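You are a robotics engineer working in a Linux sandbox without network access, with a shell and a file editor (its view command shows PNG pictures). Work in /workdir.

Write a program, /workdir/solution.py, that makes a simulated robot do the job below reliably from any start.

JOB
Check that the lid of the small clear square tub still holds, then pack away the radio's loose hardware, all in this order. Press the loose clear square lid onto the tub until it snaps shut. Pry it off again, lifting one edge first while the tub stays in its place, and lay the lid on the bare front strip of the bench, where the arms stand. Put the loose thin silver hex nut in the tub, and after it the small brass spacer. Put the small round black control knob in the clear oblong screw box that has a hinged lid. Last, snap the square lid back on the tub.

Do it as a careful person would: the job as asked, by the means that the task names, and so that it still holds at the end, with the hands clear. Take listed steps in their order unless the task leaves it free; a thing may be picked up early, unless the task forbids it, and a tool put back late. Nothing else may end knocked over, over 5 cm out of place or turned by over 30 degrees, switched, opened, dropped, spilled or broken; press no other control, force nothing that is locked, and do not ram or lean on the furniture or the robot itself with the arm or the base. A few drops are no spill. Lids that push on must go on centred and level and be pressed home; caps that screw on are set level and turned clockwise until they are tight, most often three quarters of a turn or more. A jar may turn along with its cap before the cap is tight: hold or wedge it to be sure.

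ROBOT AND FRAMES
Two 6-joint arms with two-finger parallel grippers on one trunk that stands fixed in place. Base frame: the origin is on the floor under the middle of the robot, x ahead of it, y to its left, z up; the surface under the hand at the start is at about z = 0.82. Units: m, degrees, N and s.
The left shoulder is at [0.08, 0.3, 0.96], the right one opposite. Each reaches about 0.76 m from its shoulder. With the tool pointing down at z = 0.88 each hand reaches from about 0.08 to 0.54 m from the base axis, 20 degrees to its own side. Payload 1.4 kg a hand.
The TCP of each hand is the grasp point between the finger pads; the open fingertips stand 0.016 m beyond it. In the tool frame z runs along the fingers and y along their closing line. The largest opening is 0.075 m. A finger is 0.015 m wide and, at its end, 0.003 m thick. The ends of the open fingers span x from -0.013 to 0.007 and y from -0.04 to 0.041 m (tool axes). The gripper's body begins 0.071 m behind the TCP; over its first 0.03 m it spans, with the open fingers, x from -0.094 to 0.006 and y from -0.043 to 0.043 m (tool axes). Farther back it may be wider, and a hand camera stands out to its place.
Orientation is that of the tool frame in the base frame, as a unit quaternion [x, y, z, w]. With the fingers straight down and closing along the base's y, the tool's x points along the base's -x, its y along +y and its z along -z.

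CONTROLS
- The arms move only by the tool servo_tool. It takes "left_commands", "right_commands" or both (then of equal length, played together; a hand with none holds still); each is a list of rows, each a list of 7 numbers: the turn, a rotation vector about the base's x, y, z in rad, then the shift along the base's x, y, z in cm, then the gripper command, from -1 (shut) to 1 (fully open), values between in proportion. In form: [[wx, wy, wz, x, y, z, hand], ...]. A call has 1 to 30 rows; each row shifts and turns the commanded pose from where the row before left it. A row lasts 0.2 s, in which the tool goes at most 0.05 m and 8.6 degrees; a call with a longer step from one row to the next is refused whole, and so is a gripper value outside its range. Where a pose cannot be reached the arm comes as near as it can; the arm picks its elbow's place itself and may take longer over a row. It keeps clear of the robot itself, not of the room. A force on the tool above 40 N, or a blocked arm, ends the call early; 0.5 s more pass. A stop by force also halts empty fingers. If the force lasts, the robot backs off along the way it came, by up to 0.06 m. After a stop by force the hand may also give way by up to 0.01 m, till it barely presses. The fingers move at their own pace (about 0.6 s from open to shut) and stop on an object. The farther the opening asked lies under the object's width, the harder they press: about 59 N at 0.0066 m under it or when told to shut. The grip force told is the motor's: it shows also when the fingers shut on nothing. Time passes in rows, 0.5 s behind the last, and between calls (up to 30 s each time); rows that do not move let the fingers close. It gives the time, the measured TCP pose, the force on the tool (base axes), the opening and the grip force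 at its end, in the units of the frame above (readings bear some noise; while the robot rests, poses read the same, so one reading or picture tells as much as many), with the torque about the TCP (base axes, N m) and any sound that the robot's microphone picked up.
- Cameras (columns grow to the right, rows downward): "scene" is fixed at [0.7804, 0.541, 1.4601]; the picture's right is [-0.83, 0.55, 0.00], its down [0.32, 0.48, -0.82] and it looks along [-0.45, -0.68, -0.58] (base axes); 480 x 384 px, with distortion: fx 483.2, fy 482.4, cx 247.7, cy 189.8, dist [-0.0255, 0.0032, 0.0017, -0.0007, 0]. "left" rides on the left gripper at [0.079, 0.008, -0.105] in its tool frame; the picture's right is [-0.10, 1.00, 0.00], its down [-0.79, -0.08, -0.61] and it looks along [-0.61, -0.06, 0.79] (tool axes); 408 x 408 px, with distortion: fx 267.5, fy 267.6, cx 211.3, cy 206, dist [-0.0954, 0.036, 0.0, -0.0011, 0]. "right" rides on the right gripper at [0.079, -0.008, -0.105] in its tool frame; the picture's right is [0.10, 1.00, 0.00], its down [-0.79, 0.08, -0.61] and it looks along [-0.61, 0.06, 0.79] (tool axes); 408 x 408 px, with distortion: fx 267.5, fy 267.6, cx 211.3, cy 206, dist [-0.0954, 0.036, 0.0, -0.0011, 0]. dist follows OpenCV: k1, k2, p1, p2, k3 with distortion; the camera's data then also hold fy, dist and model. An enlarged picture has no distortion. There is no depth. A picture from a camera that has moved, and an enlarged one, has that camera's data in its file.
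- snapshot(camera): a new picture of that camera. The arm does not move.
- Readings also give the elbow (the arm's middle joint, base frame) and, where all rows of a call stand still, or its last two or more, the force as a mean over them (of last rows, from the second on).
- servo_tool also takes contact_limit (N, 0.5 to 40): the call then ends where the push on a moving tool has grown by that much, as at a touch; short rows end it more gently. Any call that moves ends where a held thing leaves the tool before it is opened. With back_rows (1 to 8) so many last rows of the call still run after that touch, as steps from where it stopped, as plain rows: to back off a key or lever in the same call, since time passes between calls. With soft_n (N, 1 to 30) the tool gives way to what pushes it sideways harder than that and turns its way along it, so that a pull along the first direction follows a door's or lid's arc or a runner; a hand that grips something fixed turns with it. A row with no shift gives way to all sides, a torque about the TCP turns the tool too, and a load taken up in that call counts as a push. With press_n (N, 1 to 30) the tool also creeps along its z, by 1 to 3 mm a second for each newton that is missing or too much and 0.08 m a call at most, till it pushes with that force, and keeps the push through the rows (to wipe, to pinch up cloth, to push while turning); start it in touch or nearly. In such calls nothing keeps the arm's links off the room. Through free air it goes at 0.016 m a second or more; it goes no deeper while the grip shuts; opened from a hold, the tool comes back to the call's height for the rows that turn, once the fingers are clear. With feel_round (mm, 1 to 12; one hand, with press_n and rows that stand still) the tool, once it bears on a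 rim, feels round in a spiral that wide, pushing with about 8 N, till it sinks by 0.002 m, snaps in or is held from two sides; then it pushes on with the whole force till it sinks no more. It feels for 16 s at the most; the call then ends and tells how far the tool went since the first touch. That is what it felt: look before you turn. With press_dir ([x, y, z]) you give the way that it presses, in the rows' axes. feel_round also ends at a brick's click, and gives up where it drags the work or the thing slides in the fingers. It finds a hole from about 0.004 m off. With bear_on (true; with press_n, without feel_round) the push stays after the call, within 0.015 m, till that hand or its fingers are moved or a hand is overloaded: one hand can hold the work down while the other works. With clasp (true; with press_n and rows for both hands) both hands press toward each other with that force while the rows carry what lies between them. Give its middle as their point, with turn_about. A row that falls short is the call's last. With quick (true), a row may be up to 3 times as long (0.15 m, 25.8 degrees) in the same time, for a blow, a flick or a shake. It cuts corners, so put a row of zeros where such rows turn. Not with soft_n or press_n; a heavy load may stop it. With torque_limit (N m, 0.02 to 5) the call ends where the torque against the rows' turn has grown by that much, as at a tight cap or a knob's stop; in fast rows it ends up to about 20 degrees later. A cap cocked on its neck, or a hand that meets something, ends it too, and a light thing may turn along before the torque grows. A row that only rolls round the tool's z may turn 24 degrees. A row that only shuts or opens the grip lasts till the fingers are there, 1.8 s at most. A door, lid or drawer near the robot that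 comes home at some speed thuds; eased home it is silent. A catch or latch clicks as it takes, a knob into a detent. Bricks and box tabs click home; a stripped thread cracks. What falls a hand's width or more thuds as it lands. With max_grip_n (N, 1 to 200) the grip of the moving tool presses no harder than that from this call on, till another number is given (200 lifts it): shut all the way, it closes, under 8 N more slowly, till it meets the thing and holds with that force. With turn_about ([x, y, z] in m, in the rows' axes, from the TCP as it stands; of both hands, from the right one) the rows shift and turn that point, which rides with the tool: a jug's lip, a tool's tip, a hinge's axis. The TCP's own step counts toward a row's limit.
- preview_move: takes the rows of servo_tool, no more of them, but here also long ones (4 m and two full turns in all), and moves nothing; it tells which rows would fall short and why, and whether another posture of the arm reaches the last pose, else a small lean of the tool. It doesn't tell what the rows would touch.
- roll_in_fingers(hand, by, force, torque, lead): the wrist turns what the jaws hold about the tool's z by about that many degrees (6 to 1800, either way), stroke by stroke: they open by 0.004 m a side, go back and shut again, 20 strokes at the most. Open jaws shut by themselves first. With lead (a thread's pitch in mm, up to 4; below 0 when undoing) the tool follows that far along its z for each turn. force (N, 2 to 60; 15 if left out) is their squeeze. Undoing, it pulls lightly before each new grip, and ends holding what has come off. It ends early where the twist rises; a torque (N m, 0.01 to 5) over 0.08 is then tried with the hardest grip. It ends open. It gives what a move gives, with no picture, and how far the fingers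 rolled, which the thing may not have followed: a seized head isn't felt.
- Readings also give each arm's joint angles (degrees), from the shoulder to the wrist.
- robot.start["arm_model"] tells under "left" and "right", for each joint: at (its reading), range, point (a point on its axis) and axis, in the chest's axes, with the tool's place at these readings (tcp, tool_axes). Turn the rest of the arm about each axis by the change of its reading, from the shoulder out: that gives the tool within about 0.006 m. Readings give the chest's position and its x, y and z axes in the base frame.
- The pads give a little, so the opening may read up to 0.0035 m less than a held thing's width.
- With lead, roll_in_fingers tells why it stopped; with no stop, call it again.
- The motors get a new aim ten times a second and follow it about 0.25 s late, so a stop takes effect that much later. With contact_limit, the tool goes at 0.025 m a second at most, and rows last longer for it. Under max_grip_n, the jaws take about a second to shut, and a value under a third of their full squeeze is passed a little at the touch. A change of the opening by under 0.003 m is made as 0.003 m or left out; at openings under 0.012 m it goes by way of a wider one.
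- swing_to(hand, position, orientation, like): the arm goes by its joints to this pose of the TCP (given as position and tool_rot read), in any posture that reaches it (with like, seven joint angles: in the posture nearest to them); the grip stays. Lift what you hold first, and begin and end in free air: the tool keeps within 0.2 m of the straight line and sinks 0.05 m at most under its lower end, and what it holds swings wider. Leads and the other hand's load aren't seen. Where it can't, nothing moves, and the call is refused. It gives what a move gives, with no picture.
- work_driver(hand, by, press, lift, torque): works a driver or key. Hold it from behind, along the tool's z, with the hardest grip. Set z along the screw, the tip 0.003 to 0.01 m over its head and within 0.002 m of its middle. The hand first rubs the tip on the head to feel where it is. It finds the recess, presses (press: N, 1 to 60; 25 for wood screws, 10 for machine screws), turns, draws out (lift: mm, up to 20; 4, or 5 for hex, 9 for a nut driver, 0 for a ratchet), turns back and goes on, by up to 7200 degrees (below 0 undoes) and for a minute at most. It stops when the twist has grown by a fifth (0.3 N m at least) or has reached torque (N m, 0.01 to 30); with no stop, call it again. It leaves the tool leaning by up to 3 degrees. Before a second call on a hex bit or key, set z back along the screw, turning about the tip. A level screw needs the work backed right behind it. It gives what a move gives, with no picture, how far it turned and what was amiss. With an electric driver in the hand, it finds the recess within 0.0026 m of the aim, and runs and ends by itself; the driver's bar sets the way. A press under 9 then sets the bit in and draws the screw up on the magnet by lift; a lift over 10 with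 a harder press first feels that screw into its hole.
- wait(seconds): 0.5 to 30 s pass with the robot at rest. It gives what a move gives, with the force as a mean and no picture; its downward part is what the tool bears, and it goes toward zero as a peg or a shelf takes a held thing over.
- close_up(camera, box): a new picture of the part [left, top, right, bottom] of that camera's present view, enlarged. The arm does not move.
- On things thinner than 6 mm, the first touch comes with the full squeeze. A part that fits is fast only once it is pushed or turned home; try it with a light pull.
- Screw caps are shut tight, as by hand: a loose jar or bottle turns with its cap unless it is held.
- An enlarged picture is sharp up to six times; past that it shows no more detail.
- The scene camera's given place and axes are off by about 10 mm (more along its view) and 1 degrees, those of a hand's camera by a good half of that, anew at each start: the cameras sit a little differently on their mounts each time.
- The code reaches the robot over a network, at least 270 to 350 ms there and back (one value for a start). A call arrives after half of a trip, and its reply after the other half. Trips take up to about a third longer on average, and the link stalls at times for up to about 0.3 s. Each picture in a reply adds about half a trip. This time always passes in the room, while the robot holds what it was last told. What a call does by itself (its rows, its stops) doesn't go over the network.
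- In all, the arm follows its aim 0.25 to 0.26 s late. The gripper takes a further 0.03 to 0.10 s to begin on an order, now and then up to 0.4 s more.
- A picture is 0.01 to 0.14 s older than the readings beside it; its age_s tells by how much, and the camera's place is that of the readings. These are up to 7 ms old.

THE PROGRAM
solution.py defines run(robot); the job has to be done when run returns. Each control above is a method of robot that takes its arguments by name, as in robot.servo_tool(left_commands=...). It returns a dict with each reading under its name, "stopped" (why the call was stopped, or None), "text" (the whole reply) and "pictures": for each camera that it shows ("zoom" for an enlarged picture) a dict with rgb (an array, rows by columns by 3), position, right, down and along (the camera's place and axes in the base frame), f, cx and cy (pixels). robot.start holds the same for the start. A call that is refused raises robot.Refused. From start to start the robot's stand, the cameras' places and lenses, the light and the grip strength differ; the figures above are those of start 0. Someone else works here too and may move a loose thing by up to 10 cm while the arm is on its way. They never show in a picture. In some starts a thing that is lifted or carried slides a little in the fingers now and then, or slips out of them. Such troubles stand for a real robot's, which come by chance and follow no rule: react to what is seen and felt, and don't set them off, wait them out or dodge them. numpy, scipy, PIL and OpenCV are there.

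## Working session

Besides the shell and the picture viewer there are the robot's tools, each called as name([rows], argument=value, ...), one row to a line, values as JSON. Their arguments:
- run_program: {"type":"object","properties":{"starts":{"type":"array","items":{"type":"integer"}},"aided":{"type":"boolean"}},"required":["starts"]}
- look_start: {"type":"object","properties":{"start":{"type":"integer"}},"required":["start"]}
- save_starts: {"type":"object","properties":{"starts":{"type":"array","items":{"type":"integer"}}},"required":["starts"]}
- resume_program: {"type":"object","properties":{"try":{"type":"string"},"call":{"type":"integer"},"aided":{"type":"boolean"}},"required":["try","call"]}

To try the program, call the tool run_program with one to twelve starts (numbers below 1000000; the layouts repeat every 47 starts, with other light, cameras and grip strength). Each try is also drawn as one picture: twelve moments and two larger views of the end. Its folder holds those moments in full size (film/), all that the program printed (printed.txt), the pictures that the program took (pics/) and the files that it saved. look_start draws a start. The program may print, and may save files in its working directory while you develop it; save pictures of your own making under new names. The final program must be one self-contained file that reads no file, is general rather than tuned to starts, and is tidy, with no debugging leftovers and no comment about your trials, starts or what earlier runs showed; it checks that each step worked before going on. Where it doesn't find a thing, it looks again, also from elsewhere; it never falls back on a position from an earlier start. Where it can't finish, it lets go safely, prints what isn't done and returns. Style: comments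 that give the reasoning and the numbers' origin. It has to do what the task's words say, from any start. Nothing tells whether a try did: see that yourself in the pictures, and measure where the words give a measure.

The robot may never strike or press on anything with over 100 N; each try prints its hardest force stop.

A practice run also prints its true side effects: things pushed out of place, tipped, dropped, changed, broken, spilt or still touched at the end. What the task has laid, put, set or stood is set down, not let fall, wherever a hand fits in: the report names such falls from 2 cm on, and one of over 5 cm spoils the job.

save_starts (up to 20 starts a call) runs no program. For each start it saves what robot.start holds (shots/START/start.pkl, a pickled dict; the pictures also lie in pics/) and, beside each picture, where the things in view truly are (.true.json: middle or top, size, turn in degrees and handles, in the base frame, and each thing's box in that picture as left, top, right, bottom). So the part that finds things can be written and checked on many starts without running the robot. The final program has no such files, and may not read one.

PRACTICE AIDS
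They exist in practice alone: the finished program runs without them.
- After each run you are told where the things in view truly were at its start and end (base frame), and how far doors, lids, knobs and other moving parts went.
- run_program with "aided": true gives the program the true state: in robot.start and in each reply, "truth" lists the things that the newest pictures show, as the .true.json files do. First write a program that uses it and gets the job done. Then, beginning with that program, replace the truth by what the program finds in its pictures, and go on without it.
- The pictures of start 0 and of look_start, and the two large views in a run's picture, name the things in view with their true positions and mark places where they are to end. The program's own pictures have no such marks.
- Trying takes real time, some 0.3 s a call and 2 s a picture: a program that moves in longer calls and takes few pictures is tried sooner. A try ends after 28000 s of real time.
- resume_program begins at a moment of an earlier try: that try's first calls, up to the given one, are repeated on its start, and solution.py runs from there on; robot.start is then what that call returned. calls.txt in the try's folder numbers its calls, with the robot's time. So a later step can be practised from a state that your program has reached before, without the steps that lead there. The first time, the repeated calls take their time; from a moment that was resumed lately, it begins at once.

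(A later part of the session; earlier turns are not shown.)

```bash
cd /workdir && sed -n 1155,1528p solution.py
```

```text
        """The map's scale comes from the readings, to 2 %, and that would put the lid 4 mm off the tub.
        The size of the tub in a sharp picture mends it, or else that of the lid."""
        for thing in (self.tub, self.lid):
            sights = [(thing.spot(view), arm, pose) for arm, pose, view, *_ in shots]
            for seen, arm, pose in sorted(sights, key=lambda sight: -sight[0].score)[:2]:
                self.travel(arm, arm.reach(*pose))
                view = arm.look()
                seen = thing.spot(arm.zoom(view, seen.centre, 0.05), seen.centre, 0.01)
                if view.located and seen.score > thing.sure + 0.1:
                    factor = 1 - seen.rise[2] / (view.t[2] - thing.level)
                    return self.bench.rescale(factor, np.r_[seen.centre[:2], BENCH])

    def learn_from(self, shots):
        for arm in self.arms:
            arm.errors = []
        for arm, _, *sight in shots:
            arm.learn(*sight)

    def locate_scene_camera(self):
        self.scene = View(self.link.call("snapshot", camera="scene")["pictures"]["scene"])
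        for y in (0, -0.12, 0.12):
            view = zoom(self.link, "scene", self.scene, np.array([0.45, y, BENCH]), 0.1)
            if self.bench.locate(view):
                self.scene.R, self.scene.t = view.R, view.t
                return

    def scene_view(self, centre, radius=0.13):
        return zoom(self.link, "scene", self.scene, np.array(centre), radius)

    def watch(self, arm, thing):
        """Look for a thing with a hand's camera: closely where it was, else all over the picture."""
        view = arm.look()
        if thing.seen:
            close = arm.zoom(view, thing.seen.centre, thing.size[0] * 0.65 + 0.015)
            if thing.accept(thing.spot_again(close, 0.015)):
                if not view.located:                 # then its size tells the camera's height
                    arm.rest[:3] -= thing.seen.rise
                return True
        return thing.accept(thing.spot(view))

    def find(self, thing):
        """Look for a thing with the scene camera: where it was, then all over the bench with the arms
        out of the way. Then from the lookouts, and from beside them, since the fingers hide much."""
        def shows_at(centre):
            return thing.accept(thing.spot(self.scene_view(centre), centre))

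        last = [thing.foot] if thing.seen else []
        if any(map(shows_at, last)):
            return
        self.park(*self.arms)
        if any(map(shows_at, [*last, *product((0.36, 0.56), (0, -0.2, 0.2), [BENCH])])):
            return
        # Only now may the lid be taken to lie aslant: from afar, a glaring tub looks much like that.
        if last and thing.accept(thing.spot_again(self.scene_view(thing.foot), 0.13)):
            return
        places = [(arm, p, R) for arm in self.arms for p, R in lookouts(arm)]
        if thing.seen:
            places.sort(key=lambda place: np.linalg.norm(place[1] - thing.foot))
        for shift, (arm, p, R) in product((0, 0.04), places):
            self.travel(arm, arm.reach_towards(p + [shift, -shift * arm.side, 0], R))
            if self.watch(arm, thing):
                return
        raise Lost(f"the {thing.name} is nowhere to be seen")

    def still_there(self, arm, thing):
        """Look at a thing from above it; if it has gone elsewhere, find it, and say no."""
        before = thing.seen
        if not self.watch(arm, thing):
            self.find(thing)
            return False
        return np.linalg.norm(thing.seen.centre - before.centre) < 0.012

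    # ---- moving

    def clearance(self, points, skip=()):
        held = [arm.load.thing for arm in self.arms if arm.load]
        distances = [thing.distance(points) for thing in self.loose if thing.seen and thing not in [*skip, *held]]
        return np.min(distances + [self.clutter.distance(points) if self.clutter else points[:, 2] - BENCH - 0.05])

    def rate(self, arm, p, R, gap, skip=()):
        """How good a pose is for work: up to 1 each for room in the joints and about the hand."""
        room = arm.room(p, R)
        if room > 2:
            room = min(room, arm.room(hover(p, R), R))
        if room <= 2:
            return -np.inf
        free = self.clearance(hand_points(gap) @ R.T + p, skip)
        # Leaning by over 50 degrees, the hand's camera comes down to the fingertips' level.
        return min(room / 20, 1) + min(free / 0.012, 1) - max(lean_of(R) - 50, 0) / 5

    def go(self, arm, goal):
        self.parked[arm] = False
        arm.drive(goal, pace=0.03)

    def travel(self, arm, goal, alone=True):
        """Go up, across at the lowest height that clears everything, and down to a posture."""
        if alone:
            self.park(*(other for other in self.arms if other is not arm))
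        body = np.r_[hand_points(arm.gap()), arm.load.points() if arm.load else np.zeros((0, 3))]

        def body_at(q):
            p, R = arm.pose_at(q)
            return p + body @ R.T

        ends = arm.joints(), goal
        for height in (0.035, 0.05, 0.07, 0.1):
            rises = [max(0, BENCH + height - body_at(q)[:, 2].min()) for q in ends]
            over = [arm.raised(q, rise) for q, rise in zip(ends, rises)]
            swept = np.concatenate([body_at(q) for q in np.linspace(*over, 15)])
            if min(self.clearance(swept), swept[:, 2].min() - BENCH - 0.01) > 0.01:
                break
        if rises[0] > 0.001:
            arm.drive(over[0], pace=0.015)
        self.go(arm, over[1])
        if rises[1] > 0.001:
            arm.drive(goal, pace=0.015)
        self.check_load(arm)

    def park(self, *arms):
        """Out of the other arm's way and out of the scene camera's sight of the work."""
        for arm in arms:
            if not self.parked[arm]:
                self.travel(arm, arm.reach(np.array([0.3, 0.36 * arm.side, 0.95]), tool_axes()), alone=False)
                self.parked[arm] = True

    # ---- holding

    def check_load(self, arm):
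        if arm.load and arm.gap() < arm.load.thing.size[1] * 0.9 - 0.003:
            raise Failed(f"the {arm.load.thing.name} has slipped out of the fingers")

    def release(self, arm, opening):
        """Open the fingers; the thing is then taken to lie under them."""
        if arm.load:
            p, R = arm.pose()
            thing, place = arm.load.thing, p + R @ arm.load.foot
            thing.seen = Seen([*place[:2], thing.level], heading(R @ arm.load.axes[:, 0]))
        arm.load = None
        arm.grip(min(opening, OPEN))

    def choose_grip(self, thing, leans, goals):
        """The arm, the hand's axes and the width that serve best both here and at one of the goals."""
        options = []
        for arm, lean in product(self.arms, leans):
            there = goals(arm, lean)
            for angle, width in thing.grips if there > -np.inf else ():
                R = thing.seen.tilt @ tool_axes(thing.seen.yaw + angle, lean)
                here = self.rate(arm, pinch(thing.foot, R), R, min(width + 0.014, OPEN), [thing])
                # Among equals: the lean named first, the narrower grip, the nearer arm.
                liking = -0.012 * abs(lean - leans[0]) - 5 * width + 0.3 * arm.side * thing.foot[1]
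                options.append((here + there + liking, arm, angle, lean, width))
        if not options or max(option[0] for option in options) == -np.inf:
            raise Failed(f"no hand can take the {thing.name} and bring it to its place")
        return max(options, key=lambda option: option[0])[1:]

    def pick(self, thing, leans, goals, above=-0.005, force=20):
        """Take a thing from the bench with the fingertips this far above it. A command below the bench
        presses them on it with 2 N or so, which a flat thing needs. Returns the arm."""
        for number in range(TRIES):
            arm, angle, lean, width = self.choose_grip(thing, leans, goals)
            yaw = thing.seen.yaw + angle
            arm.grip(OPEN)
            R = tool_axes(yaw, min(lean, 30))        # leaning more, the camera would look along the bench
            self.travel(arm, arm.reach_towards(hover(thing.foot, R), R))
            # What the hand's camera cannot make out is at last taken where the scene camera shows it.
            if number == TRIES - 1 or self.still_there(arm, thing):
                break
        if thing is not self.lid and self.tub.holds(thing.foot):
            raise Failed(f"the {thing.name} lies in the tub")
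        R = thing.seen.tilt @ tool_axes(nearest_angle(thing.seen.yaw + angle, yaw, 360 / len(thing.grips)), lean)
        arm.grip(min(width + 0.014, OPEN))
        near = pinch(thing.foot + UP * max(above, 0.004), R)
        self.travel(arm, arm.reach(near + UP * 0.02, R))
        arm.move(near, R, pace=0.006)
        arm.settle(near, R, flat=0.001, degrees=0.7)
        if np.linalg.norm(arm.miss(near, R)[:3]) > 0.004:
            raise Failed(f"something keeps the fingers from the {thing.name}")
        if above < 0:
            arm.move(pinch(thing.foot + UP * above, R), R, pace=0.003, once=True)
        arm.grip(0.0, max_grip_n=force)
        if not width - 0.0035 < arm.gap() < width + 0.004:
            raise Failed(f"the fingers have not caught the {thing.name}")
        arm.load = Load(thing, arm, thing.foot, thing.seen.axes())
        arm.load.foot[1] = 0                         # the closing fingers centre it
        return arm

    def lay_down(self, arm):
        """Lay what a hand holds on a free place of the bench's bare front strip."""
        load, (here, axes) = arm.load, arm.pose()
        yaw, options = heading(axes @ load.axes[:, 0]), []
        for back, y, swing in product((0.085, 0.11), np.arange(-0.24, 0.25, 0.04), (0, -20, 20)):
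            foot = np.array([self.front + back, y, BENCH])
            p, R = load.pose_for(foot + UP * 0.001, yaw + swing)
            p = p + UP * max(0, pinch(foot + UP * 0.001, R)[2] - p[2])       # the tips may stand out below it
            # 0.08 m from all else leaves room for the open fingers, and for two hands at the tub.
            free = min(self.clearance(np.array([foot + UP * 0.002])) / 0.08, 1)
            score = self.rate(arm, p, R, OPEN) + 2 * free - np.linalg.norm(p - here) - 8 * back - 0.003 * abs(swing)
            options.append((score, p, R))
        _, p, R = max(options, key=lambda option: option[0])
        self.travel(arm, arm.reach(p + UP * 0.015, R))
        arm.look()
        arm.move(p, R, pace=0.005, once=True)
        self.release(arm, arm.gap() + 0.012)
        arm.move(p + UP * HOVER, R)

    def let_go(self):
        """Bring both hands to rest, empty and clear of everything, from whatever they were doing."""
        for arm in self.arms:
            if arm.wound.any():
                play({arm: arm.unwinding()})
            if arm.load and arm.load.thing is self.lid and self.snapped:
                self.release(arm, OPEN)
            elif arm.load and arm.gap() < arm.load.thing.size[1] * 0.9 - 0.003:
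                self.release(arm, 0.012)
            elif not arm.load and arm.opening == 0:
                arm.grip(min(arm.gap() + 0.012, OPEN))
        for arm in sorted(self.arms, key=lambda arm: bool(arm.load)):
            if arm.load:
                self.lay_down(arm)
            self.park(arm)
            arm.grip(OPEN)

    # ---- the steps

    def take_lid(self, goals):
        """Leaning by about 25 degrees, the hand's camera sees the whole lid between the fingers."""
        return self.pick(self.lid, (25, 15, 35), goals, force=40)

    def lid_rating(self, arm, lean):
        """How well a hand at this lean could bring the lid to the tub."""
        point = self.tub.foot + UP * TUB_HEIGHT
        return max(self.rate(arm, pinch(point, R), R, OPEN, [self.tub])
                   for R in (tool_axes(self.tub.seen.yaw + yaw, lean) for yaw in range(0, 360, 90)))

    def way_into_tub(self, arm, lean):
        """The best rating, and the hand's axes, for reaching into the tub. Square to its walls, the
        fingers have most room. More lean gives more reach; 20 degrees more dip a part's end by 3 mm."""
        options = []
        for yaw, more in product(range(0, 360, 15), (0, 10, 20)):
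            R = tool_axes(self.tub.seen.yaw + yaw, lean + more)
            rating = self.rate(arm, pinch(self.tub.foot + UP * 0.004, R), R, 0.025, [self.tub])
            options.append((rating - abs(nearest_angle(yaw, 0, 90)) / 60 - more / 200, R))
        return max(options, key=lambda option: option[0])

    def over_tub(self, arm, lean):
        """Bring a hand over the tub, wherever that now stands. Returns the hand's axes."""
        for _ in range(TRIES):
            R = self.way_into_tub(arm, lean)[1]
            self.travel(arm, arm.reach(hover(self.tub.foot, R), R))
            if self.still_there(arm, self.tub):
                return R
        raise Failed("the tub cannot be made out from close by")

    def seen_in_tub(self, arm, part, lean):
        """Look for a part in the tub, and if it is not there, elsewhere. Tells whether it is in the tub."""
        arm.grip(OPEN)
        self.over_tub(arm, lean)
        seen = part.spot(arm.zoom(arm.look(), self.tub.foot, 0.04), self.tub.foot, 0.025)
        if seen.score > 0.75 * part.sure:            # there is no clutter in there to mistake for it
            part.seen = seen
        else:
            self.find(part)
        return self.tub.holds(part.foot)

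    def place_in_tub(self, R, gap):
        """The TCP for letting go over the tub's floor: fingers clear of the walls, parts apart."""
        axes, options = self.tub.seen.axes(), []
        for offset in product(np.arange(-0.012, 0.013, 0.003), repeat=2):
            # The floor is 1 mm thick and the hand comes to rest within 1.5 mm: 2 mm of fall are left.
            p = pinch(self.tub.foot + axes[:, :2] @ offset + UP * 0.0035, R)
            points = (hand_points(gap) @ R.T + p - self.tub.foot) @ axes
            free = 0.029 - np.abs(points[points[:, 2] < TUB_HEIGHT + 0.003, :2]).max()
            apart = min(np.linalg.norm(np.subtract(offset, other)) for other in self.taken or [(0, 0)])
            options.append((3 * min(free, 0.006) + apart, p))
        return max(options, key=lambda option: option[0])[1]

    def close_tub(self):
        """Take the lid and press it on the tub till it snaps."""
        if not self.snapped:
            arm = self.take_lid(self.lid_rating)
            for _ in range(3):
                # Two misses point to an error of sight, which would repeat: then try 1 mm aside, all round.
                self.press_on(arm, about("z", 135 * self.misses)[:, 0] * 0.001 * (self.misses > 1))
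                self.misses = 0 if self.snapped else self.misses + 1
                if self.snapped:
                    break
            else:
                raise Failed("the lid does not snap on")
            self.release(arm, OPEN)
            R = arm.pose()[1]
            arm.move(hover(self.tub.foot + UP * TUB_HEIGHT, R, 0.035), R)
            self.still_there(arm, self.shut)

    def measure_lid(self, arm):
        """Bring the lid's pose in the hand up to date. Returns the close picture, or None if it cannot."""
        view = arm.look()
        (p, R), load = arm.pose(), arm.load
        axes = R @ load.axes
        top = p + R @ load.foot + axes[:, 2] * LID_HEIGHT
        close = arm.zoom(view, top, 0.052)
        fit = fit_tilted_lid(close, top, axes, R[:, 1])
        if fit:
            arm.load = Load(self.lid, arm, fit[0] - fit[1][:, 2] * LID_HEIGHT, fit[1])
        return fit and close

    def press_on(self, arm, aside):
        """Centre the held lid over the tub and press."""
        def above(height):
            return arm.load.pose_for(self.tub.foot + aside + UP * (TUB_HEIGHT + height),
                                     nearest_angle(self.tub.seen.yaw, yaw, 90))

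        def rating(yaw):
            return self.rate(arm, *arm.load.pose_for(self.tub.foot + UP * TUB_HEIGHT, yaw), OPEN, [self.tub])

        for _ in range(TRIES):
            yaw = max(self.tub.seen.yaw + np.arange(0, 360, 90), key=rating)
            p, R = above(0.025)
            self.travel(arm, arm.reach(p + np.cross(R[:, 1], UP) * 0.015, R))
            if self.still_there(arm, self.tub):
                break
        else:
            raise Failed("the tub cannot be made out from close by")
        # From here the tub's rim shows through the lid, so one picture measures both.
        for height in (0.012, 0.02):
            arm.move(*above(height), pace=0.01)
            close = self.measure_lid(arm)
            if close:
                break
        else:
            raise Failed("the lid sits askew in the fingers")
        seen = self.tub.spot(close, self.tub.foot, 0.004)
        if seen.score > 0.7:
            self.tub.seen = seen
        self.shut.seen = Seen(self.tub.foot + UP * SHUT_HEIGHT, self.tub.seen.yaw)
        arm.move(*above(0.003), pace=0.004)
        arm.settle(*above(0.002))
        arm.settle(*above(-0.0005), high=0.001)
        # It takes 11 to 16 N; a lid that has not snapped at 24 N stands on the rim.
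        with suppress(Failed):                       # the robot may end the push itself, as blocked
            for _ in range(6):
                home = self.snapped                  # one more push after the snap seats all round
                play({arm: arm.winding(-UP * 4, self.tub.foot + UP * TUB_HEIGHT)})
                if home or arm.pose()[0][2] < above(-0.022)[0][2]:
                    break
        play({arm: arm.unwinding()})

    def open_tub(self):
        """Pry the lid off and lay it on the front strip."""
        self.lay_down(self.pry() if self.snapped else self.take_lid(lambda arm, lean: 0))
        self.find(self.lid)
        if self.lid.foot[0] > self.front + 0.15 or self.tub.distance(self.lid.foot) < 0.035:
            raise Failed("the lid does not lie on the front strip")

    def plan_pry(self):
        """Which hand lifts and which holds, the heading from the holder to the lifter, and the side of it
        on which the lid's edge rises."""
        options = []
        for yaw, side, arms in product(nearest_angle(self.shut.seen.yaw, 90, 90) + np.array([0, 180]), (-1, 1),
                                       (self.arms, self.arms[::-1])):
            along, edge = self.pry_axes(yaw, side)
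            grips = pry_grips(self.shut, along, edge)
            score = min(self.rate(arm, *pose, OPEN, [self.tub, self.lid]) for arm, pose in zip(arms, grips))
            score += 0.05 * arms[0].side + 0.02 * self.swing_angle(arms[0], *grips[0], edge)
            options.append((score, *arms, yaw, side))
        best = max(options, key=lambda option: option[0])
        if best[0] == -np.inf:
            raise Failed("the two hands cannot both reach the tub")
        return best[1:]

    def pry_axes(self, yaw, side):
        along, edge, _ = about("z", nearest_angle(self.shut.seen.yaw, yaw, 90)).T
        return along, edge * side

    def swung(self, p, R, edge, degrees, rise):
```

run_program(starts=[478,471,495,403,411,419,631207,248816,775039,159483,386654,504972])

```text
start 478: the program ran to its end; ended at 448 s after 253 calls; force stops 0; side effects: none; picture: runs/069_start478/film.png
truly, at the start (base frame, m): clear nut tub middle [0.47, -0.04, 0.832], turned -90.0 degrees; thin hex nut middle [0.495, -0.22, 0.821], turned -90.0 degrees; brass spacer middle [0.515, 0.08, 0.823], turned -90.0 degrees; spare control knob middle [0.59, 0.14, 0.827], turned -90.0 degrees; clear screw box middle [0.773, -0.014, 0.834], turned -72.0 degrees; clear tub lid middle [0.4, 0.08, 0.822], turned -90.0 degrees; tester's sliding jaw middle [0.634, 0.286, 0.842], slid to -0.0 (shut 0.0, open 0.006); black AA cell middle [0.605, 0.41, 0.829], turned 2.0 degrees; purple AA cell middle [0.605, 0.43, 0.829], turned 0.0 degrees; cell tester middle [0.649, 0.32, 0.833], turned -90.0 degrees; orange AA cell middle [0.605, 0.45, 0.829], turned -2.0 degrees; blue cell tray middle [0.605, 0.46, 0.827], turned -90.0 degrees; red AA cell middle [0.605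, 0.47, 0.829], turned 2.0 degrees; battery pack middle [0.655, -0.207, 0.829], turned -89.0 degrees; back cover middle [0.66, -0.216, 0.824], turned -89.0 degrees; blue AA cell middle [0.605, 0.49, 0.829], turned 0.0 degrees
truly, at the end (base frame, m): clear nut tub middle [0.421, -0.001, 0.832], turned -90.0 degrees; thin hex nut middle [0.407, -0.006, 0.822], turned -119.0 degrees; brass spacer middle [0.428, -0.002, 0.824], turned -90.0 degrees; spare control knob middle [0.794, -0.029, 0.832], turned 52.0 degrees; clear screw box middle [0.773, -0.013, 0.834], turned -72.0 degrees; black AA cell middle [0.605, 0.41, 0.829], turned 2.0 degrees; purple AA cell middle [0.605, 0.43, 0.829], turned 0.0 degrees; orange AA cell middle [0.605, 0.45, 0.829], turned -2.0 degrees; blue cell tray middle [0.605, 0.46, 0.827], turned -90.0 degrees; red AA cell middle [0.605, 0.47, 0.829], turned 2.0 degrees; blue AA cell middle [0.605, 0.49, 0.829], turned 0.0 degrees; green AA cell middle [0.605, 0.51, 0.829], turned -2.0 degrees; tester's sliding jaw middle [0.634, 0.286, 0.842], slid to -0.0 (shut 0.0, open 0.006); cell tester middle [0.649, 0.32, 0.833], turned -90.0 degrees; clear tub lid middle [0.421, -0.001, 0.843], turned -89.0 degrees; battery pack middle [0.655, -0.207, 0.829], turned -89.0 degrees
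truly, parts that move: tester's sliding jaw slides from 0 (shut) to 6 (open) mm: -0 at the start, -0 to -0 on the way, -0 at the end; clear screw box lid turns from 0 (shut) to 175 (open) degrees: 95 at the start, 95 to 95 on the way, 95 at the end
All done.

start 471: the program ran to its end; ended at 481 s after 260 calls; force stops 0; side effects: none; picture: runs/069_start471/film.png
truly, at the start (base frame, m): clear nut tub middle [0.42, -0.09, 0.832], turned -90.0 degrees; thin hex nut middle [0.445, -0.27, 0.821], turned -90.0 degrees; brass spacer middle [0.465, 0.03, 0.823], turned -90.0 degrees; spare control knob middle [0.54, 0.09, 0.827], turned -90.0 degrees; clear screw box middle [0.723, -0.064, 0.834], turned -72.0 degrees; black AA cell middle [0.555, 0.36, 0.829], turned 2.0 degrees; purple AA cell middle [0.555, 0.38, 0.829], turned 0.0 degrees; blue cell tray middle [0.555, 0.41, 0.827], turned -90.0 degrees; tester's sliding jaw middle [0.584, 0.236, 0.842], slid to -0.0 (shut 0.0, open 0.006); cell tester middle [0.599, 0.27, 0.833], turned -90.0 degrees; battery pack middle [0.605, -0.257, 0.829], turned -89.0 degrees; back cover middle [0.61, -0.266, 0.824], turned -89.0 degrees; clear tub lid middle [0.35, 0.03, 0.822], turned -90.0 degrees; precision screwdriver middle [0.685, -0.366, 0.825], turned -131.0 degrees; open radio middle [0.61, -0.094, 0.845], turned -90.0 degrees; small hex driver middle [0.693, -0.422, 0.826], turned -154.0 degrees
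truly, at the end (base frame, m): clear nut tub middle [0.42, -0.097, 0.832], turned -91.0 degrees; thin hex nut middle [0.42, -0.086, 0.822], turned -92.0 degrees; brass spacer middle [0.424, -0.103, 0.824], turned -90.0 degrees; spare control knob middle [0.712, -0.051, 0.83], turned 162.0 degrees; clear screw box middle [0.723, -0.063, 0.834], turned -72.0 degrees; clear tub lid middle [0.42, -0.097, 0.843], turned -91.0 degrees; tester's sliding jaw middle [0.584, 0.236, 0.842], slid to -0.0 (shut 0.0, open 0.006); cell tester middle [0.599, 0.27, 0.833], turned -90.0 degrees; battery pack middle [0.605, -0.257, 0.829], turned -89.0 degrees; back cover middle [0.61, -0.266, 0.824], turned -89.0 degrees; green filter board middle [0.6, -0.58, 0.826], turned -82.0 degrees; precision screwdriver middle [0.685, -0.366, 0.825], turned -131.0 degrees; small hex driver middle [0.693, -0.422, 0.826], turned -154.0 degrees; open radio middle [0.61, -0.094, 0.845], turned -90.0 degrees; steel dish middle [0.55, -0.685, 0.834], turned -90.0 degrees; silicone work mat middle [0.668, -0.158, 0.822], turned -87.0 degrees
truly, parts that move: tester's sliding jaw slides from 0 (shut) to 6 (open) mm: -0 at the start, -0 to -0 on the way, -0 at the end; clear screw box lid turns from 0 (shut) to 175 (open) degrees: 95 at the start, 95 to 95 on the way, 95 at the end; scale's tare key slides from 0 (shut) to 2 (open) mm: -0 at the start, -0 to -0 on the way, -0 at the end
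Trouble while trying to put the nut in the tub: stopped in row 8 (right hand): the held thing left the tool; the commanded pose is now the measured one.
All done.

start 495: the program ran to its end; ended at 415 s after 235 calls; force stops 0; side effects: none; picture: runs/069_start495/film.png
truly, at the start (base frame, m): clear nut tub middle [0.37, -0.09, 0.832], turned -90.0 degrees; thin hex nut middle [0.395, -0.27, 0.821], turned -90.0 degrees; brass spacer middle [0.415, 0.03, 0.823], turned -90.0 degrees; spare control knob middle [0.49, 0.09, 0.827], turned -90.0 degrees; clear screw box middle [0.673, -0.064, 0.834], turned -72.0 degrees; black AA cell middle [0.505, 0.36, 0.829], turned 2.0 degrees; tester's sliding jaw middle [0.534, 0.236, 0.842], slid to -0.0 (shut 0.0, open 0.006); cell tester middle [0.549, 0.27, 0.833], turned -90.0 degrees; blue cell tray middle [0.505, 0.41, 0.827], turned -90.0 degrees; red AA cell middle [0.505, 0.42, 0.829], turned 2.0 degrees; battery pack middle [0.555, -0.257, 0.829], turned -89.0 degrees; back cover middle [0.56, -0.266, 0.824], turned -89.0 degrees; blue AA cell middle [0.505, 0.44, 0.829], turned 0.0 degrees; green AA cell middle [0.505, 0.46, 0.829], turned -2.0 degrees; precision screwdriver middle [0.635, -0.366, 0.825], turned -131.0 degrees; open radio middle [0.56, -0.094, 0.845], turned -90.0 degrees
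truly, at the end (base frame, m): clear nut tub middle [0.372, -0.09, 0.832], turned -92.0 degrees; thin hex nut middle [0.357, -0.094, 0.822], turned -121.0 degrees; brass spacer middle [0.38, -0.084, 0.824], turned -2.0 degrees; spare control knob middle [0.689, -0.075, 0.832], turned -119.0 degrees; clear screw box middle [0.673, -0.064, 0.834], turned -72.0 degrees; tester's sliding jaw middle [0.534, 0.236, 0.842], slid to -0.0 (shut 0.0, open 0.006); cell tester middle [0.549, 0.27, 0.833], turned -90.0 degrees; clear tub lid middle [0.372, -0.09, 0.843], turned 178.0 degrees; battery pack middle [0.555, -0.257, 0.829], turned -89.0 degrees; back cover middle [0.56, -0.266, 0.824], turned -89.0 degrees; precision screwdriver middle [0.635, -0.366, 0.825], turned -131.0 degrees; small hex driver middle [0.643, -0.422, 0.826], turned -154.0 degrees; green filter board middle [0.55, -0.58, 0.826], turned -82.0 degrees; open radio middle [0.56, -0.094, 0.845], turned -90.0 degrees; silicone work mat middle [0.618, -0.158, 0.822], turned -87.0 degrees; silver hex key middle [0.653, -0.207, 0.822], turned 71.0 degrees
truly, parts that move: tester's sliding jaw slides from 0 (shut) to 6 (open) mm: -0 at the start, -0 to -0 on the way, -0 at the end; scale's tare key slides from 0 (shut) to 2 (open) mm: -0 at the start, -0 to -0 on the way, -0 at the end; clear screw box lid turns from 0 (shut) to 175 (open) degrees: 95 at the start, 95 to 95 on the way, 95 at the end
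All done.

start 403: the program ran to its end; ended at 410 s after 227 calls; force stops 0; side effects: none; picture: runs/069_start403/film.png
truly, at the start (base frame, m): clear nut tub middle [0.42, 0.01, 0.832], turned -90.0 degrees; thin hex nut middle [0.445, -0.17, 0.821], turned -90.0 degrees; brass spacer middle [0.465, 0.13, 0.823], turned -90.0 degrees; spare control knob middle [0.54, 0.19, 0.827], turned -90.0 degrees; clear screw box middle [0.723, 0.036, 0.834], turned -72.0 degrees; clear tub lid middle [0.35, 0.13, 0.822], turned -90.0 degrees; tester's sliding jaw middle [0.584, 0.336, 0.842], slid to -0.0 (shut 0.0, open 0.006); cell tester middle [0.599, 0.37, 0.833], turned -90.0 degrees; black AA cell middle [0.555, 0.46, 0.829], turned 2.0 degrees; purple AA cell middle [0.555, 0.48, 0.829], turned 0.0 degrees; orange AA cell middle [0.555, 0.5, 0.829], turned -2.0 degrees; back cover middle [0.61, -0.166, 0.824], turned -89.0 degrees; battery pack middle [0.605, -0.157, 0.829], turned -89.0 degrees; blue cell tray middle [0.555, 0.51, 0.827], turned -90.0 degrees; red AA cell middle [0.555, 0.52, 0.829], turned 2.0 degrees; green filter board middle [0.6, -0.48, 0.826], turned -82.0 degrees
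truly, at the end (base frame, m): clear nut tub middle [0.423, 0.008, 0.832], turned -91.0 degrees; thin hex nut middle [0.411, 0.003, 0.822], turned -121.0 degrees; brass spacer middle [0.422, 0.013, 0.824], turned 176.0 degrees; spare control knob middle [0.727, 0.019, 0.831], turned -27.0 degrees; clear screw box middle [0.723, 0.037, 0.834], turned -72.0 degrees; black AA cell middle [0.555, 0.46, 0.829], turned 2.0 degrees; tester's sliding jaw middle [0.584, 0.336, 0.842], slid to -0.0 (shut 0.0, open 0.006); purple AA cell middle [0.555, 0.48, 0.829], turned 0.0 degrees; orange AA cell middle [0.555, 0.5, 0.829], turned -2.0 degrees; blue cell tray middle [0.555, 0.51, 0.827], turned -90.0 degrees; cell tester middle [0.599, 0.37, 0.833], turned -90.0 degrees; red AA cell middle [0.555, 0.52, 0.829], turned 2.0 degrees; blue AA cell middle [0.555, 0.54, 0.829], turned 0.0 degrees; green AA cell middle [0.555, 0.56, 0.829], turned -2.0 degrees; green filter board middle [0.6, -0.48, 0.826], turned -82.0 degrees; steel dish middle [0.55, -0.585, 0.834], turned -90.0 degrees
truly, parts that move: tester's sliding jaw slides from 0 (shut) to 6 (open) mm: -0 at the start, -0 to -0 on the way, -0 at the end; clear screw box lid turns from 0 (shut) to 175 (open) degrees: 95 at the start, 95 to 95 on the way, 95 at the end
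All done.

start 411: the program ran to its end; ended at 468 s after 265 calls; force stops 0; side effects: none; picture: runs/069_start411/film.png
truly, at the start (base frame, m): clear nut tub middle [0.47, -0.04, 0.832], turned -90.0 degrees; thin hex nut middle [0.495, -0.22, 0.821], turned -90.0 degrees; brass spacer middle [0.515, 0.08, 0.823], turned -90.0 degrees; spare control knob middle [0.59, 0.14, 0.827], turned -90.0 degrees; clear screw box middle [0.773, -0.014, 0.834], turned -72.0 degrees; clear tub lid middle [0.4, 0.08, 0.822], turned -90.0 degrees; tester's sliding jaw middle [0.634, 0.286, 0.842], slid to -0.0 (shut 0.0, open 0.006); black AA cell middle [0.605, 0.41, 0.829], turned 2.0 degrees; purple AA cell middle [0.605, 0.43, 0.829], turned 0.0 degrees; cell tester middle [0.649, 0.32, 0.833], turned -90.0 degrees; orange AA cell middle [0.605, 0.45, 0.829], turned -2.0 degrees; blue cell tray middle [0.605, 0.46, 0.827], turned -90.0 degrees; red AA cell middle [0.605, 0.47, 0.829], turned 2.0 degrees; battery pack middle [0.655, -0.207, 0.829], turned -89.0 degrees; blue AA cell middle [0.605, 0.49, 0.829], turned 0.0 degrees; back cover middle [0.66, -0.216, 0.824], turned -89.0 degrees
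truly, at the end (base frame, m): clear nut tub middle [0.467, -0.036, 0.832], turned -90.0 degrees; thin hex nut middle [0.454, -0.033, 0.822], turned -121.0 degrees; brass spacer middle [0.476, -0.045, 0.824], turned 0.0 degrees; spare control knob middle [0.785, 0.002, 0.834], turned -85.0 degrees; clear screw box middle [0.773, -0.013, 0.834], turned -72.0 degrees; black AA cell middle [0.605, 0.41, 0.829], turned 2.0 degrees; purple AA cell middle [0.605, 0.43, 0.829], turned 0.0 degrees; orange AA cell middle [0.605, 0.45, 0.829], turned -2.0 degrees; blue cell tray middle [0.605, 0.46, 0.827], turned -90.0 degrees; red AA cell middle [0.605, 0.47, 0.829], turned 2.0 degrees; blue AA cell middle [0.605, 0.49, 0.829], turned 0.0 degrees; tester's sliding jaw middle [0.634, 0.286, 0.842], slid to -0.0 (shut 0.0, open 0.006); green AA cell middle [0.605, 0.51, 0.829], turned -2.0 degrees; cell tester middle [0.649, 0.32, 0.833], turned -90.0 degrees; clear tub lid middle [0.467, -0.036, 0.843], turned -89.0 degrees; battery pack middle [0.655, -0.207, 0.829], turned -89.0 degrees
truly, parts that move: tester's sliding jaw slides from 0 (shut) to 6 (open) mm: -0 at the start, -0 to -0 on the way, -0 at the end; clear screw box lid turns from 0 (shut) to 175 (open) degrees: 95 at the start, 95 to 95 on the way, 95 at the end
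All done.

start 419: the program ran to its end; ended at 415 s after 222 calls; force stops 0; side effects: none; picture: runs/069_start419/film.png
truly, at the start (base frame, m): clear nut tub middle [0.42, -0.04, 0.832], turned -90.0 degrees; thin hex nut middle [0.445, -0.22, 0.821], turned -90.0 degrees; brass spacer middle [0.465, 0.08, 0.823], turned -90.0 degrees; spare control knob middle [0.54, 0.14, 0.827], turned -90.0 degrees; clear screw box middle [0.723, -0.014, 0.834], turned -72.0 degrees; tester's sliding jaw middle [0.584, 0.286, 0.842], slid to -0.0 (shut 0.0, open 0.006); black AA cell middle [0.555, 0.41, 0.829], turned 2.0 degrees; cell tester middle [0.599, 0.32, 0.833], turned -90.0 degrees; purple AA cell middle [0.555, 0.43, 0.829], turned 0.0 degrees; orange AA cell middle [0.555, 0.45, 0.829], turned -2.0 degrees; blue cell tray middle [0.555, 0.46, 0.827], turned -90.0 degrees; clear tub lid middle [0.35, 0.08, 0.822], turned -90.0 degrees; battery pack middle [0.605, -0.207, 0.829], turned -89.0 degrees; red AA cell middle [0.555, 0.47, 0.829], turned 2.0 degrees; back cover middle [0.61, -0.216, 0.824], turned -89.0 degrees; blue AA cell middle [0.555, 0.49, 0.829], turned 0.0 degrees
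truly, at the end (base frame, m): clear nut tub middle [0.422, -0.046, 0.832], turned -91.0 degrees; thin hex nut middle [0.415, -0.05, 0.822], turned -119.0 degrees; brass spacer middle [0.415, -0.038, 0.824], turned -1.0 degrees; spare control knob middle [0.712, -0.017, 0.832], turned 19.0 degrees; clear screw box middle [0.723, -0.014, 0.834], turned -72.0 degrees; black AA cell middle [0.555, 0.41, 0.829], turned 2.0 degrees; purple AA cell middle [0.555, 0.43, 0.829], turned 0.0 degrees; orange AA cell middle [0.555, 0.45, 0.829], turned -2.0 degrees; blue cell tray middle [0.555, 0.46, 0.827], turned -90.0 degrees; red AA cell middle [0.555, 0.47, 0.829], turned 2.0 degrees; blue AA cell middle [0.555, 0.49, 0.829], turned 0.0 degrees; tester's sliding jaw middle [0.584, 0.286, 0.842], slid to -0.0 (shut 0.0, open 0.006); green AA cell middle [0.555, 0.51, 0.829], turned -2.0 degrees; cell tester middle [0.599, 0.32, 0.833], turned -90.0 degrees; clear tub lid middle [0.422, -0.046, 0.843], turned -90.0 degrees; battery pack middle [0.605, -0.207, 0.829], turned -89.0 degrees
truly, parts that move: tester's sliding jaw slides from 0 (shut) to 6 (open) mm: -0 at the start, -0 to -0 on the way, -0 at the end; clear screw box lid turns from 0 (shut) to 175 (open) degrees: 95 at the start, 95 to 95 on the way, 95 at the end
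All done.

start 631207: the program ran to its end; ended at 469 s after 256 calls; force stops 0; side effects: none; picture: runs/069_start631207/film.png
truly, at the start (base frame, m): clear nut tub middle [0.42, -0.04, 0.832], turned -90.0 degrees; brass spacer middle [0.465, 0.08, 0.823], turned -90.0 degrees; spare control knob middle [0.54, 0.14, 0.827], turned -90.0 degrees; clear screw box middle [0.723, -0.014, 0.834], turned -72.0 degrees; tester's sliding jaw middle [0.584, 0.286, 0.842], slid to -0.0 (shut 0.0, open 0.006); cell tester middle [0.599, 0.32, 0.833], turned -90.0 degrees; orange AA cell middle [0.555, 0.45, 0.829], turned -2.0 degrees; blue cell tray middle [0.555, 0.46, 0.827], turned -90.0 degrees; battery pack middle [0.605, -0.207, 0.829], turned -89.0 degrees; back cover middle [0.61, -0.216, 0.824], turned -89.0 degrees; clear tub lid middle [0.35, 0.08, 0.822], turned -90.0 degrees; red AA cell middle [0.555, 0.47, 0.829], turned 2.0 degrees; blue AA cell middle [0.555, 0.49, 0.829], turned 0.0 degrees; green AA cell middle [0.555, 0.51, 0.829], turned -2.0 degrees; precision screwdriver middle [0.685, -0.316, 0.825], turned -131.0 degrees; small hex driver middle [0.693, -0.372, 0.826], turned -154.0 degrees
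truly, at the end (base frame, m): clear nut tub middle [0.422, -0.042, 0.832], turned -94.0 degrees; thin hex nut middle [0.408, -0.044, 0.822], turned -122.0 degrees; brass spacer middle [0.426, -0.035, 0.824], turned -94.0 degrees; spare control knob middle [0.728, -0.028, 0.831], turned -163.0 degrees; clear screw box middle [0.723, -0.014, 0.834], turned -72.0 degrees; tester's sliding jaw middle [0.584, 0.286, 0.842], slid to -0.0 (shut 0.0, open 0.006); green filter board middle [0.6, -0.53, 0.826], turned -82.0 degrees; battery pack middle [0.605, -0.207, 0.829], turned -89.0 degrees; clear tub lid middle [0.422, -0.042, 0.843], turned -5.0 degrees; back cover middle [0.61, -0.216, 0.824], turned -89.0 degrees; steel dish middle [0.55, -0.635, 0.834], turned -90.0 degrees; small hex driver middle [0.693, -0.372, 0.826], turned -154.0 degrees; precision screwdriver middle [0.685, -0.316, 0.825], turned -131.0 degrees; flux pen middle [0.642, -0.633, 0.826], turned 0.0 degrees
truly, parts that move: tester's sliding jaw slides from 0 (shut) to 6 (open) mm: -0 at the start, -0 to -0 on the way, -0 at the end; clear screw box lid turns from 0 (shut) to 175 (open) degrees: 95 at the start, 95 to 95 on the way, 95 at the end
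All done.

start 248816: the program ran to its end; ended at 502 s after 278 calls; force stops 0; side effects: none; picture: runs/069_start248816/film.png
truly, at the start (base frame, m): clear nut tub middle [0.42, -0.04, 0.832], turned -90.0 degrees; thin hex nut middle [0.445, -0.22, 0.821], turned -90.0 degrees; brass spacer middle [0.465, 0.08, 0.823], turned -90.0 degrees; spare control knob middle [0.54, 0.14, 0.827], turned -90.0 degrees; clear screw box middle [0.723, -0.014, 0.834], turned -72.0 degrees; tester's sliding jaw middle [0.584, 0.286, 0.842], slid to -0.0 (shut 0.0, open 0.006); black AA cell middle [0.555, 0.41, 0.829], turned 2.0 degrees; cell tester middle [0.599, 0.32, 0.833], turned -90.0 degrees; purple AA cell middle [0.555, 0.43, 0.829], turned 0.0 degrees; orange AA cell middle [0.555, 0.45, 0.829], turned -2.0 degrees; clear tub lid middle [0.35, 0.08, 0.822], turned -90.0 degrees; blue cell tray middle [0.555, 0.46, 0.827], turned -90.0 degrees; battery pack middle [0.605, -0.207, 0.829], turned -89.0 degrees; back cover middle [0.61, -0.216, 0.824], turned -89.0 degrees; red AA cell middle [0.555, 0.47, 0.829], turned 2.0 degrees; blue AA cell middle [0.555, 0.49, 0.829], turned 0.0 degrees
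truly, at the end (base frame, m): clear nut tub middle [0.421, -0.039, 0.832], turned -92.0 degrees; thin hex nut middle [0.41, -0.042, 0.822], turned -120.0 degrees; brass spacer middle [0.426, -0.025, 0.824], turned -92.0 degrees; spare control knob middle [0.73, -0.03, 0.831], turned -10.0 degrees; clear screw box middle [0.723, -0.013, 0.834], turned -72.0 degrees; black AA cell middle [0.555, 0.41, 0.829], turned 2.0 degrees; purple AA cell middle [0.555, 0.43, 0.829], turned 0.0 degrees; orange AA cell middle [0.555, 0.45, 0.829], turned -2.0 degrees; blue cell tray middle [0.555, 0.46, 0.827], turned -90.0 degrees; red AA cell middle [0.555, 0.47, 0.829], turned 2.0 degrees; blue AA cell middle [0.555, 0.49, 0.829], turned 0.0 degrees; tester's sliding jaw middle [0.584, 0.286, 0.842], slid to -0.0 (shut 0.0, open 0.006); green AA cell middle [0.555, 0.51, 0.829], turned -2.0 degrees; cell tester middle [0.599, 0.32, 0.833], turned -90.0 degrees; clear tub lid middle [0.421, -0.039, 0.843], turned -92.0 degrees; battery pack middle [0.605, -0.207, 0.829], turned -89.0 degrees
truly, parts that move: tester's sliding jaw slides from 0 (shut) to 6 (open) mm: -0 at the start, -0 to -0 on the way, -0 at the end; clear screw box lid turns from 0 (shut) to 175 (open) degrees: 95 at the start, 95 to 95 on the way, 95 at the end
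Trouble while trying to put the spacer in the tub: the fingers have not caught the spacer.
All done.

start 775039: the program ran to its end; ended at 583 s after 350 calls; force stops 0; side effects: none; picture: runs/069_start775039/film.png
truly, at the start (base frame, m): clear nut tub middle [0.42, -0.04, 0.832], turned -90.0 degrees; brass spacer middle [0.465, 0.08, 0.823], turned -90.0 degrees; spare control knob middle [0.54, 0.14, 0.827], turned -90.0 degrees; clear screw box middle [0.723, -0.014, 0.834], turned -72.0 degrees; tester's sliding jaw middle [0.584, 0.286, 0.842], slid to -0.0 (shut 0.0, open 0.006); cell tester middle [0.599, 0.32, 0.833], turned -90.0 degrees; clear tub lid middle [0.35, 0.08, 0.822], turned -90.0 degrees; battery pack middle [0.605, -0.207, 0.829], turned -89.0 degrees; blue cell tray middle [0.555, 0.46, 0.827], turned -90.0 degrees; back cover middle [0.61, -0.216, 0.824], turned -89.0 degrees; red AA cell middle [0.555, 0.47, 0.829], turned 2.0 degrees; blue AA cell middle [0.555, 0.49, 0.829], turned 0.0 degrees; precision screwdriver middle [0.685, -0.316, 0.825], turned -131.0 degrees; small hex driver middle [0.693, -0.372, 0.826], turned -154.0 degrees; green filter board middle [0.6, -0.53, 0.826], turned -82.0 degrees; open radio middle [0.61, -0.044, 0.845], turned -90.0 degrees
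truly, at the end (base frame, m): clear nut tub middle [0.422, -0.037, 0.832], turned -93.0 degrees; thin hex nut middle [0.414, -0.04, 0.822], turned -121.0 degrees; brass spacer middle [0.428, -0.025, 0.824], turned -92.0 degrees; spare control knob middle [0.711, -0.014, 0.83], turned -169.0 degrees; clear screw box middle [0.723, -0.014, 0.834], turned -72.0 degrees; tester's sliding jaw middle [0.584, 0.286, 0.842], slid to -0.0 (shut 0.0, open 0.006); clear tub lid middle [0.422, -0.037, 0.843], turned -93.0 degrees; battery pack middle [0.605, -0.207, 0.829], turned -89.0 degrees; back cover middle [0.61, -0.216, 0.824], turned -89.0 degrees; green filter board middle [0.6, -0.53, 0.826], turned -82.0 degrees; steel dish middle [0.55, -0.635, 0.834], turned -90.0 degrees; small hex driver middle [0.693, -0.372, 0.826], turned -154.0 degrees; precision screwdriver middle [0.685, -0.316, 0.825], turned -131.0 degrees
truly, parts that move: tester's sliding jaw slides from 0 (shut) to 6 (open) mm: -0 at the start, -0 to -0 on the way, -0 at the end; clear screw box lid turns from 0 (shut) to 175 (open) degrees: 95 at the start, 95 to 95 on the way, 95 at the end
Trouble while trying to snap the lid on the tub: the lid does not snap on.
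All done.

start 159483: the program ran to its end; ended at 417 s after 236 calls; force stops 0; side effects: none; picture: runs/069_start159483/film.png
truly, at the start (base frame, m): clear nut tub middle [0.42, 0.01, 0.832], turned -90.0 degrees; thin hex nut middle [0.445, -0.17, 0.821], turned -90.0 degrees; brass spacer middle [0.465, 0.13, 0.823], turned -90.0 degrees; spare control knob middle [0.54, 0.19, 0.827], turned -90.0 degrees; clear screw box middle [0.723, 0.036, 0.834], turned -72.0 degrees; clear tub lid middle [0.35, 0.13, 0.822], turned -90.0 degrees; tester's sliding jaw middle [0.584, 0.336, 0.842], slid to -0.0 (shut 0.0, open 0.006); cell tester middle [0.599, 0.37, 0.833], turned -90.0 degrees; black AA cell middle [0.555, 0.46, 0.829], turned 2.0 degrees; purple AA cell middle [0.555, 0.48, 0.829], turned 0.0 degrees; back cover middle [0.61, -0.166, 0.824], turned -89.0 degrees; battery pack middle [0.605, -0.157, 0.829], turned -89.0 degrees; orange AA cell middle [0.555, 0.5, 0.829], turned -2.0 degrees; blue cell tray middle [0.555, 0.51, 0.827], turned -90.0 degrees; red AA cell middle [0.555, 0.52, 0.829], turned 2.0 degrees; green filter board middle [0.6, -0.48, 0.826], turned -82.0 degrees
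truly, at the end (base frame, m): clear nut tub middle [0.421, 0.011, 0.832], turned -92.0 degrees; thin hex nut middle [0.407, 0.006, 0.822], turned -122.0 degrees; brass spacer middle [0.427, 0.023, 0.824], turned -92.0 degrees; spare control knob middle [0.733, 0.037, 0.832], turned -100.0 degrees; clear screw box middle [0.723, 0.036, 0.834], turned -72.0 degrees; black AA cell middle [0.555, 0.46, 0.829], turned 2.0 degrees; tester's sliding jaw middle [0.584, 0.336, 0.842], slid to -0.0 (shut 0.0, open 0.006); purple AA cell middle [0.555, 0.48, 0.829], turned 0.0 degrees; orange AA cell middle [0.555, 0.5, 0.829], turned -2.0 degrees; cell tester middle [0.599, 0.37, 0.833], turned -90.0 degrees; blue cell tray middle [0.555, 0.51, 0.827], turned -90.0 degrees; red AA cell middle [0.555, 0.52, 0.829], turned 2.0 degrees; blue AA cell middle [0.555, 0.54, 0.829], turned 0.0 degrees; green filter board middle [0.6, -0.48, 0.826], turned -82.0 degrees; green AA cell middle [0.555, 0.56, 0.829], turned -2.0 degrees; steel dish middle [0.55, -0.585, 0.834], turned -90.0 degrees
truly, parts that move: tester's sliding jaw slides from 0 (shut) to 6 (open) mm: -0 at the start, -0 to -0 on the way, -0 at the end; clear screw box lid turns from 0 (shut) to 175 (open) degrees: 95 at the start, 95 to 95 on the way, 95 at the end
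All done.

start 386654: the program ran to its end; ended at 487 s after 279 calls; force stops 0; side effects: none; picture: runs/069_start386654/film.png
truly, at the start (base frame, m): clear nut tub middle [0.42, -0.04, 0.832], turned -90.0 degrees; thin hex nut middle [0.445, -0.22, 0.821], turned -90.0 degrees; brass spacer middle [0.465, 0.08, 0.823], turned -90.0 degrees; spare control knob middle [0.54, 0.14, 0.827], turned -90.0 degrees; clear screw box middle [0.723, -0.014, 0.834], turned -72.0 degrees; tester's sliding jaw middle [0.584, 0.286, 0.842], slid to -0.0 (shut 0.0, open 0.006); black AA cell middle [0.555, 0.41, 0.829], turned 2.0 degrees; cell tester middle [0.599, 0.32, 0.833], turned -90.0 degrees; purple AA cell middle [0.555, 0.43, 0.829], turned 0.0 degrees; orange AA cell middle [0.555, 0.45, 0.829], turned -2.0 degrees; blue cell tray middle [0.555, 0.46, 0.827], turned -90.0 degrees; clear tub lid middle [0.35, 0.08, 0.822], turned -90.0 degrees; battery pack middle [0.605, -0.207, 0.829], turned -89.0 degrees; back cover middle [0.61, -0.216, 0.824], turned -89.0 degrees; red AA cell middle [0.555, 0.47, 0.829], turned 2.0 degrees; blue AA cell middle [0.555, 0.49, 0.829], turned 0.0 degrees
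truly, at the end (base frame, m): clear nut tub middle [0.422, -0.041, 0.832], turned -92.0 degrees; thin hex nut middle [0.408, -0.045, 0.822], turned -122.0 degrees; brass spacer middle [0.418, -0.035, 0.824], turned 177.0 degrees; spare control knob middle [0.733, -0.015, 0.831], turned -80.0 degrees; clear screw box middle [0.723, -0.013, 0.834], turned -72.0 degrees; black AA cell middle [0.555, 0.41, 0.829], turned 2.0 degrees; purple AA cell middle [0.555, 0.43, 0.829], turned 0.0 degrees; orange AA cell middle [0.555, 0.45, 0.829], turned -2.0 degrees; blue cell tray middle [0.555, 0.46, 0.827], turned -90.0 degrees; red AA cell middle [0.555, 0.47, 0.829], turned 2.0 degrees; blue AA cell middle [0.555, 0.49, 0.829], turned 0.0 degrees; tester's sliding jaw middle [0.584, 0.286, 0.842], slid to -0.0 (shut 0.0, open 0.006); green AA cell middle [0.555, 0.51, 0.829], turned -2.0 degrees; cell tester middle [0.599, 0.32, 0.833], turned -90.0 degrees; clear tub lid middle [0.422, -0.041, 0.843], turned -91.0 degrees; battery pack middle [0.605, -0.207, 0.829], turned -89.0 degrees
truly, parts that move: tester's sliding jaw slides from 0 (shut) to 6 (open) mm: -0 at the start, -0 to -0 on the way, -0 at the end; clear screw box lid turns from 0 (shut) to 175 (open) degrees: 95 at the start, 95 to 95 on the way, 95 at the end
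All done.

start 504972: the program ran to its end; ended at 494 s after 302 calls; force stops 0; side effects: none; picture: runs/069_start504972/film.png
truly, at the start (base frame, m): clear nut tub middle [0.42, -0.04, 0.832], turned -90.0 degrees; thin hex nut middle [0.445, -0.22, 0.821], turned -90.0 degrees; brass spacer middle [0.465, 0.08, 0.823], turned -90.0 degrees; spare control knob middle [0.54, 0.14, 0.827], turned -90.0 degrees; clear screw box middle [0.723, -0.014, 0.834], turned -72.0 degrees; tester's sliding jaw middle [0.584, 0.286, 0.842], slid to -0.0 (shut 0.0, open 0.006); black AA cell middle [0.555, 0.41, 0.829], turned 2.0 degrees; cell tester middle [0.599, 0.32, 0.833], turned -90.0 degrees; orange AA cell middle [0.555, 0.45, 0.829], turned -2.0 degrees; clear tub lid middle [0.35, 0.08, 0.822], turned -90.0 degrees; blue cell tray middle [0.555, 0.46, 0.827], turned -90.0 degrees; battery pack middle [0.605, -0.207, 0.829], turned -89.0 degrees; back cover middle [0.61, -0.216, 0.824], turned -89.0 degrees; red AA cell middle [0.555, 0.47, 0.829], turned 2.0 degrees; blue AA cell middle [0.555, 0.49, 0.829], turned 0.0 degrees; green AA cell middle [0.555, 0.51, 0.829], turned -2.0 degrees
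truly, at the end (base frame, m): clear nut tub middle [0.421, -0.032, 0.832], turned -91.0 degrees; thin hex nut middle [0.406, -0.035, 0.822], turned -121.0 degrees; brass spacer middle [0.425, -0.039, 0.824], turned -90.0 degrees; spare control knob middle [0.737, -0.009, 0.832], turned -101.0 degrees; clear screw box middle [0.723, -0.014, 0.834], turned -72.0 degrees; black AA cell middle [0.555, 0.41, 0.829], turned 2.0 degrees; blue cell tray middle [0.555, 0.46, 0.827], turned -90.0 degrees; tester's sliding jaw middle [0.584, 0.286, 0.842], slid to -0.0 (shut 0.0, open 0.006); cell tester middle [0.599, 0.32, 0.833], turned -90.0 degrees; battery pack middle [0.605, -0.207, 0.829], turned -89.0 degrees; clear tub lid middle [0.421, -0.032, 0.843], turned -91.0 degrees; back cover middle [0.61, -0.216, 0.824], turned -89.0 degrees; green filter board middle [0.6, -0.53, 0.826], turned -82.0 degrees; steel dish middle [0.55, -0.635, 0.834], turned -90.0 degrees; small hex driver middle [0.693, -0.372, 0.826], turned -154.0 degrees; precision screwdriver middle [0.685, -0.316, 0.825], turned -131.0 degrees
truly, parts that move: tester's sliding jaw slides from 0 (shut) to 6 (open) mm: -0 at the start, -0 to -0 on the way, -0 at the end; clear screw box lid turns from 0 (shut) to 175 (open) degrees: 95 at the start, 95 to 95 on the way, 95 at the end
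All done.
```

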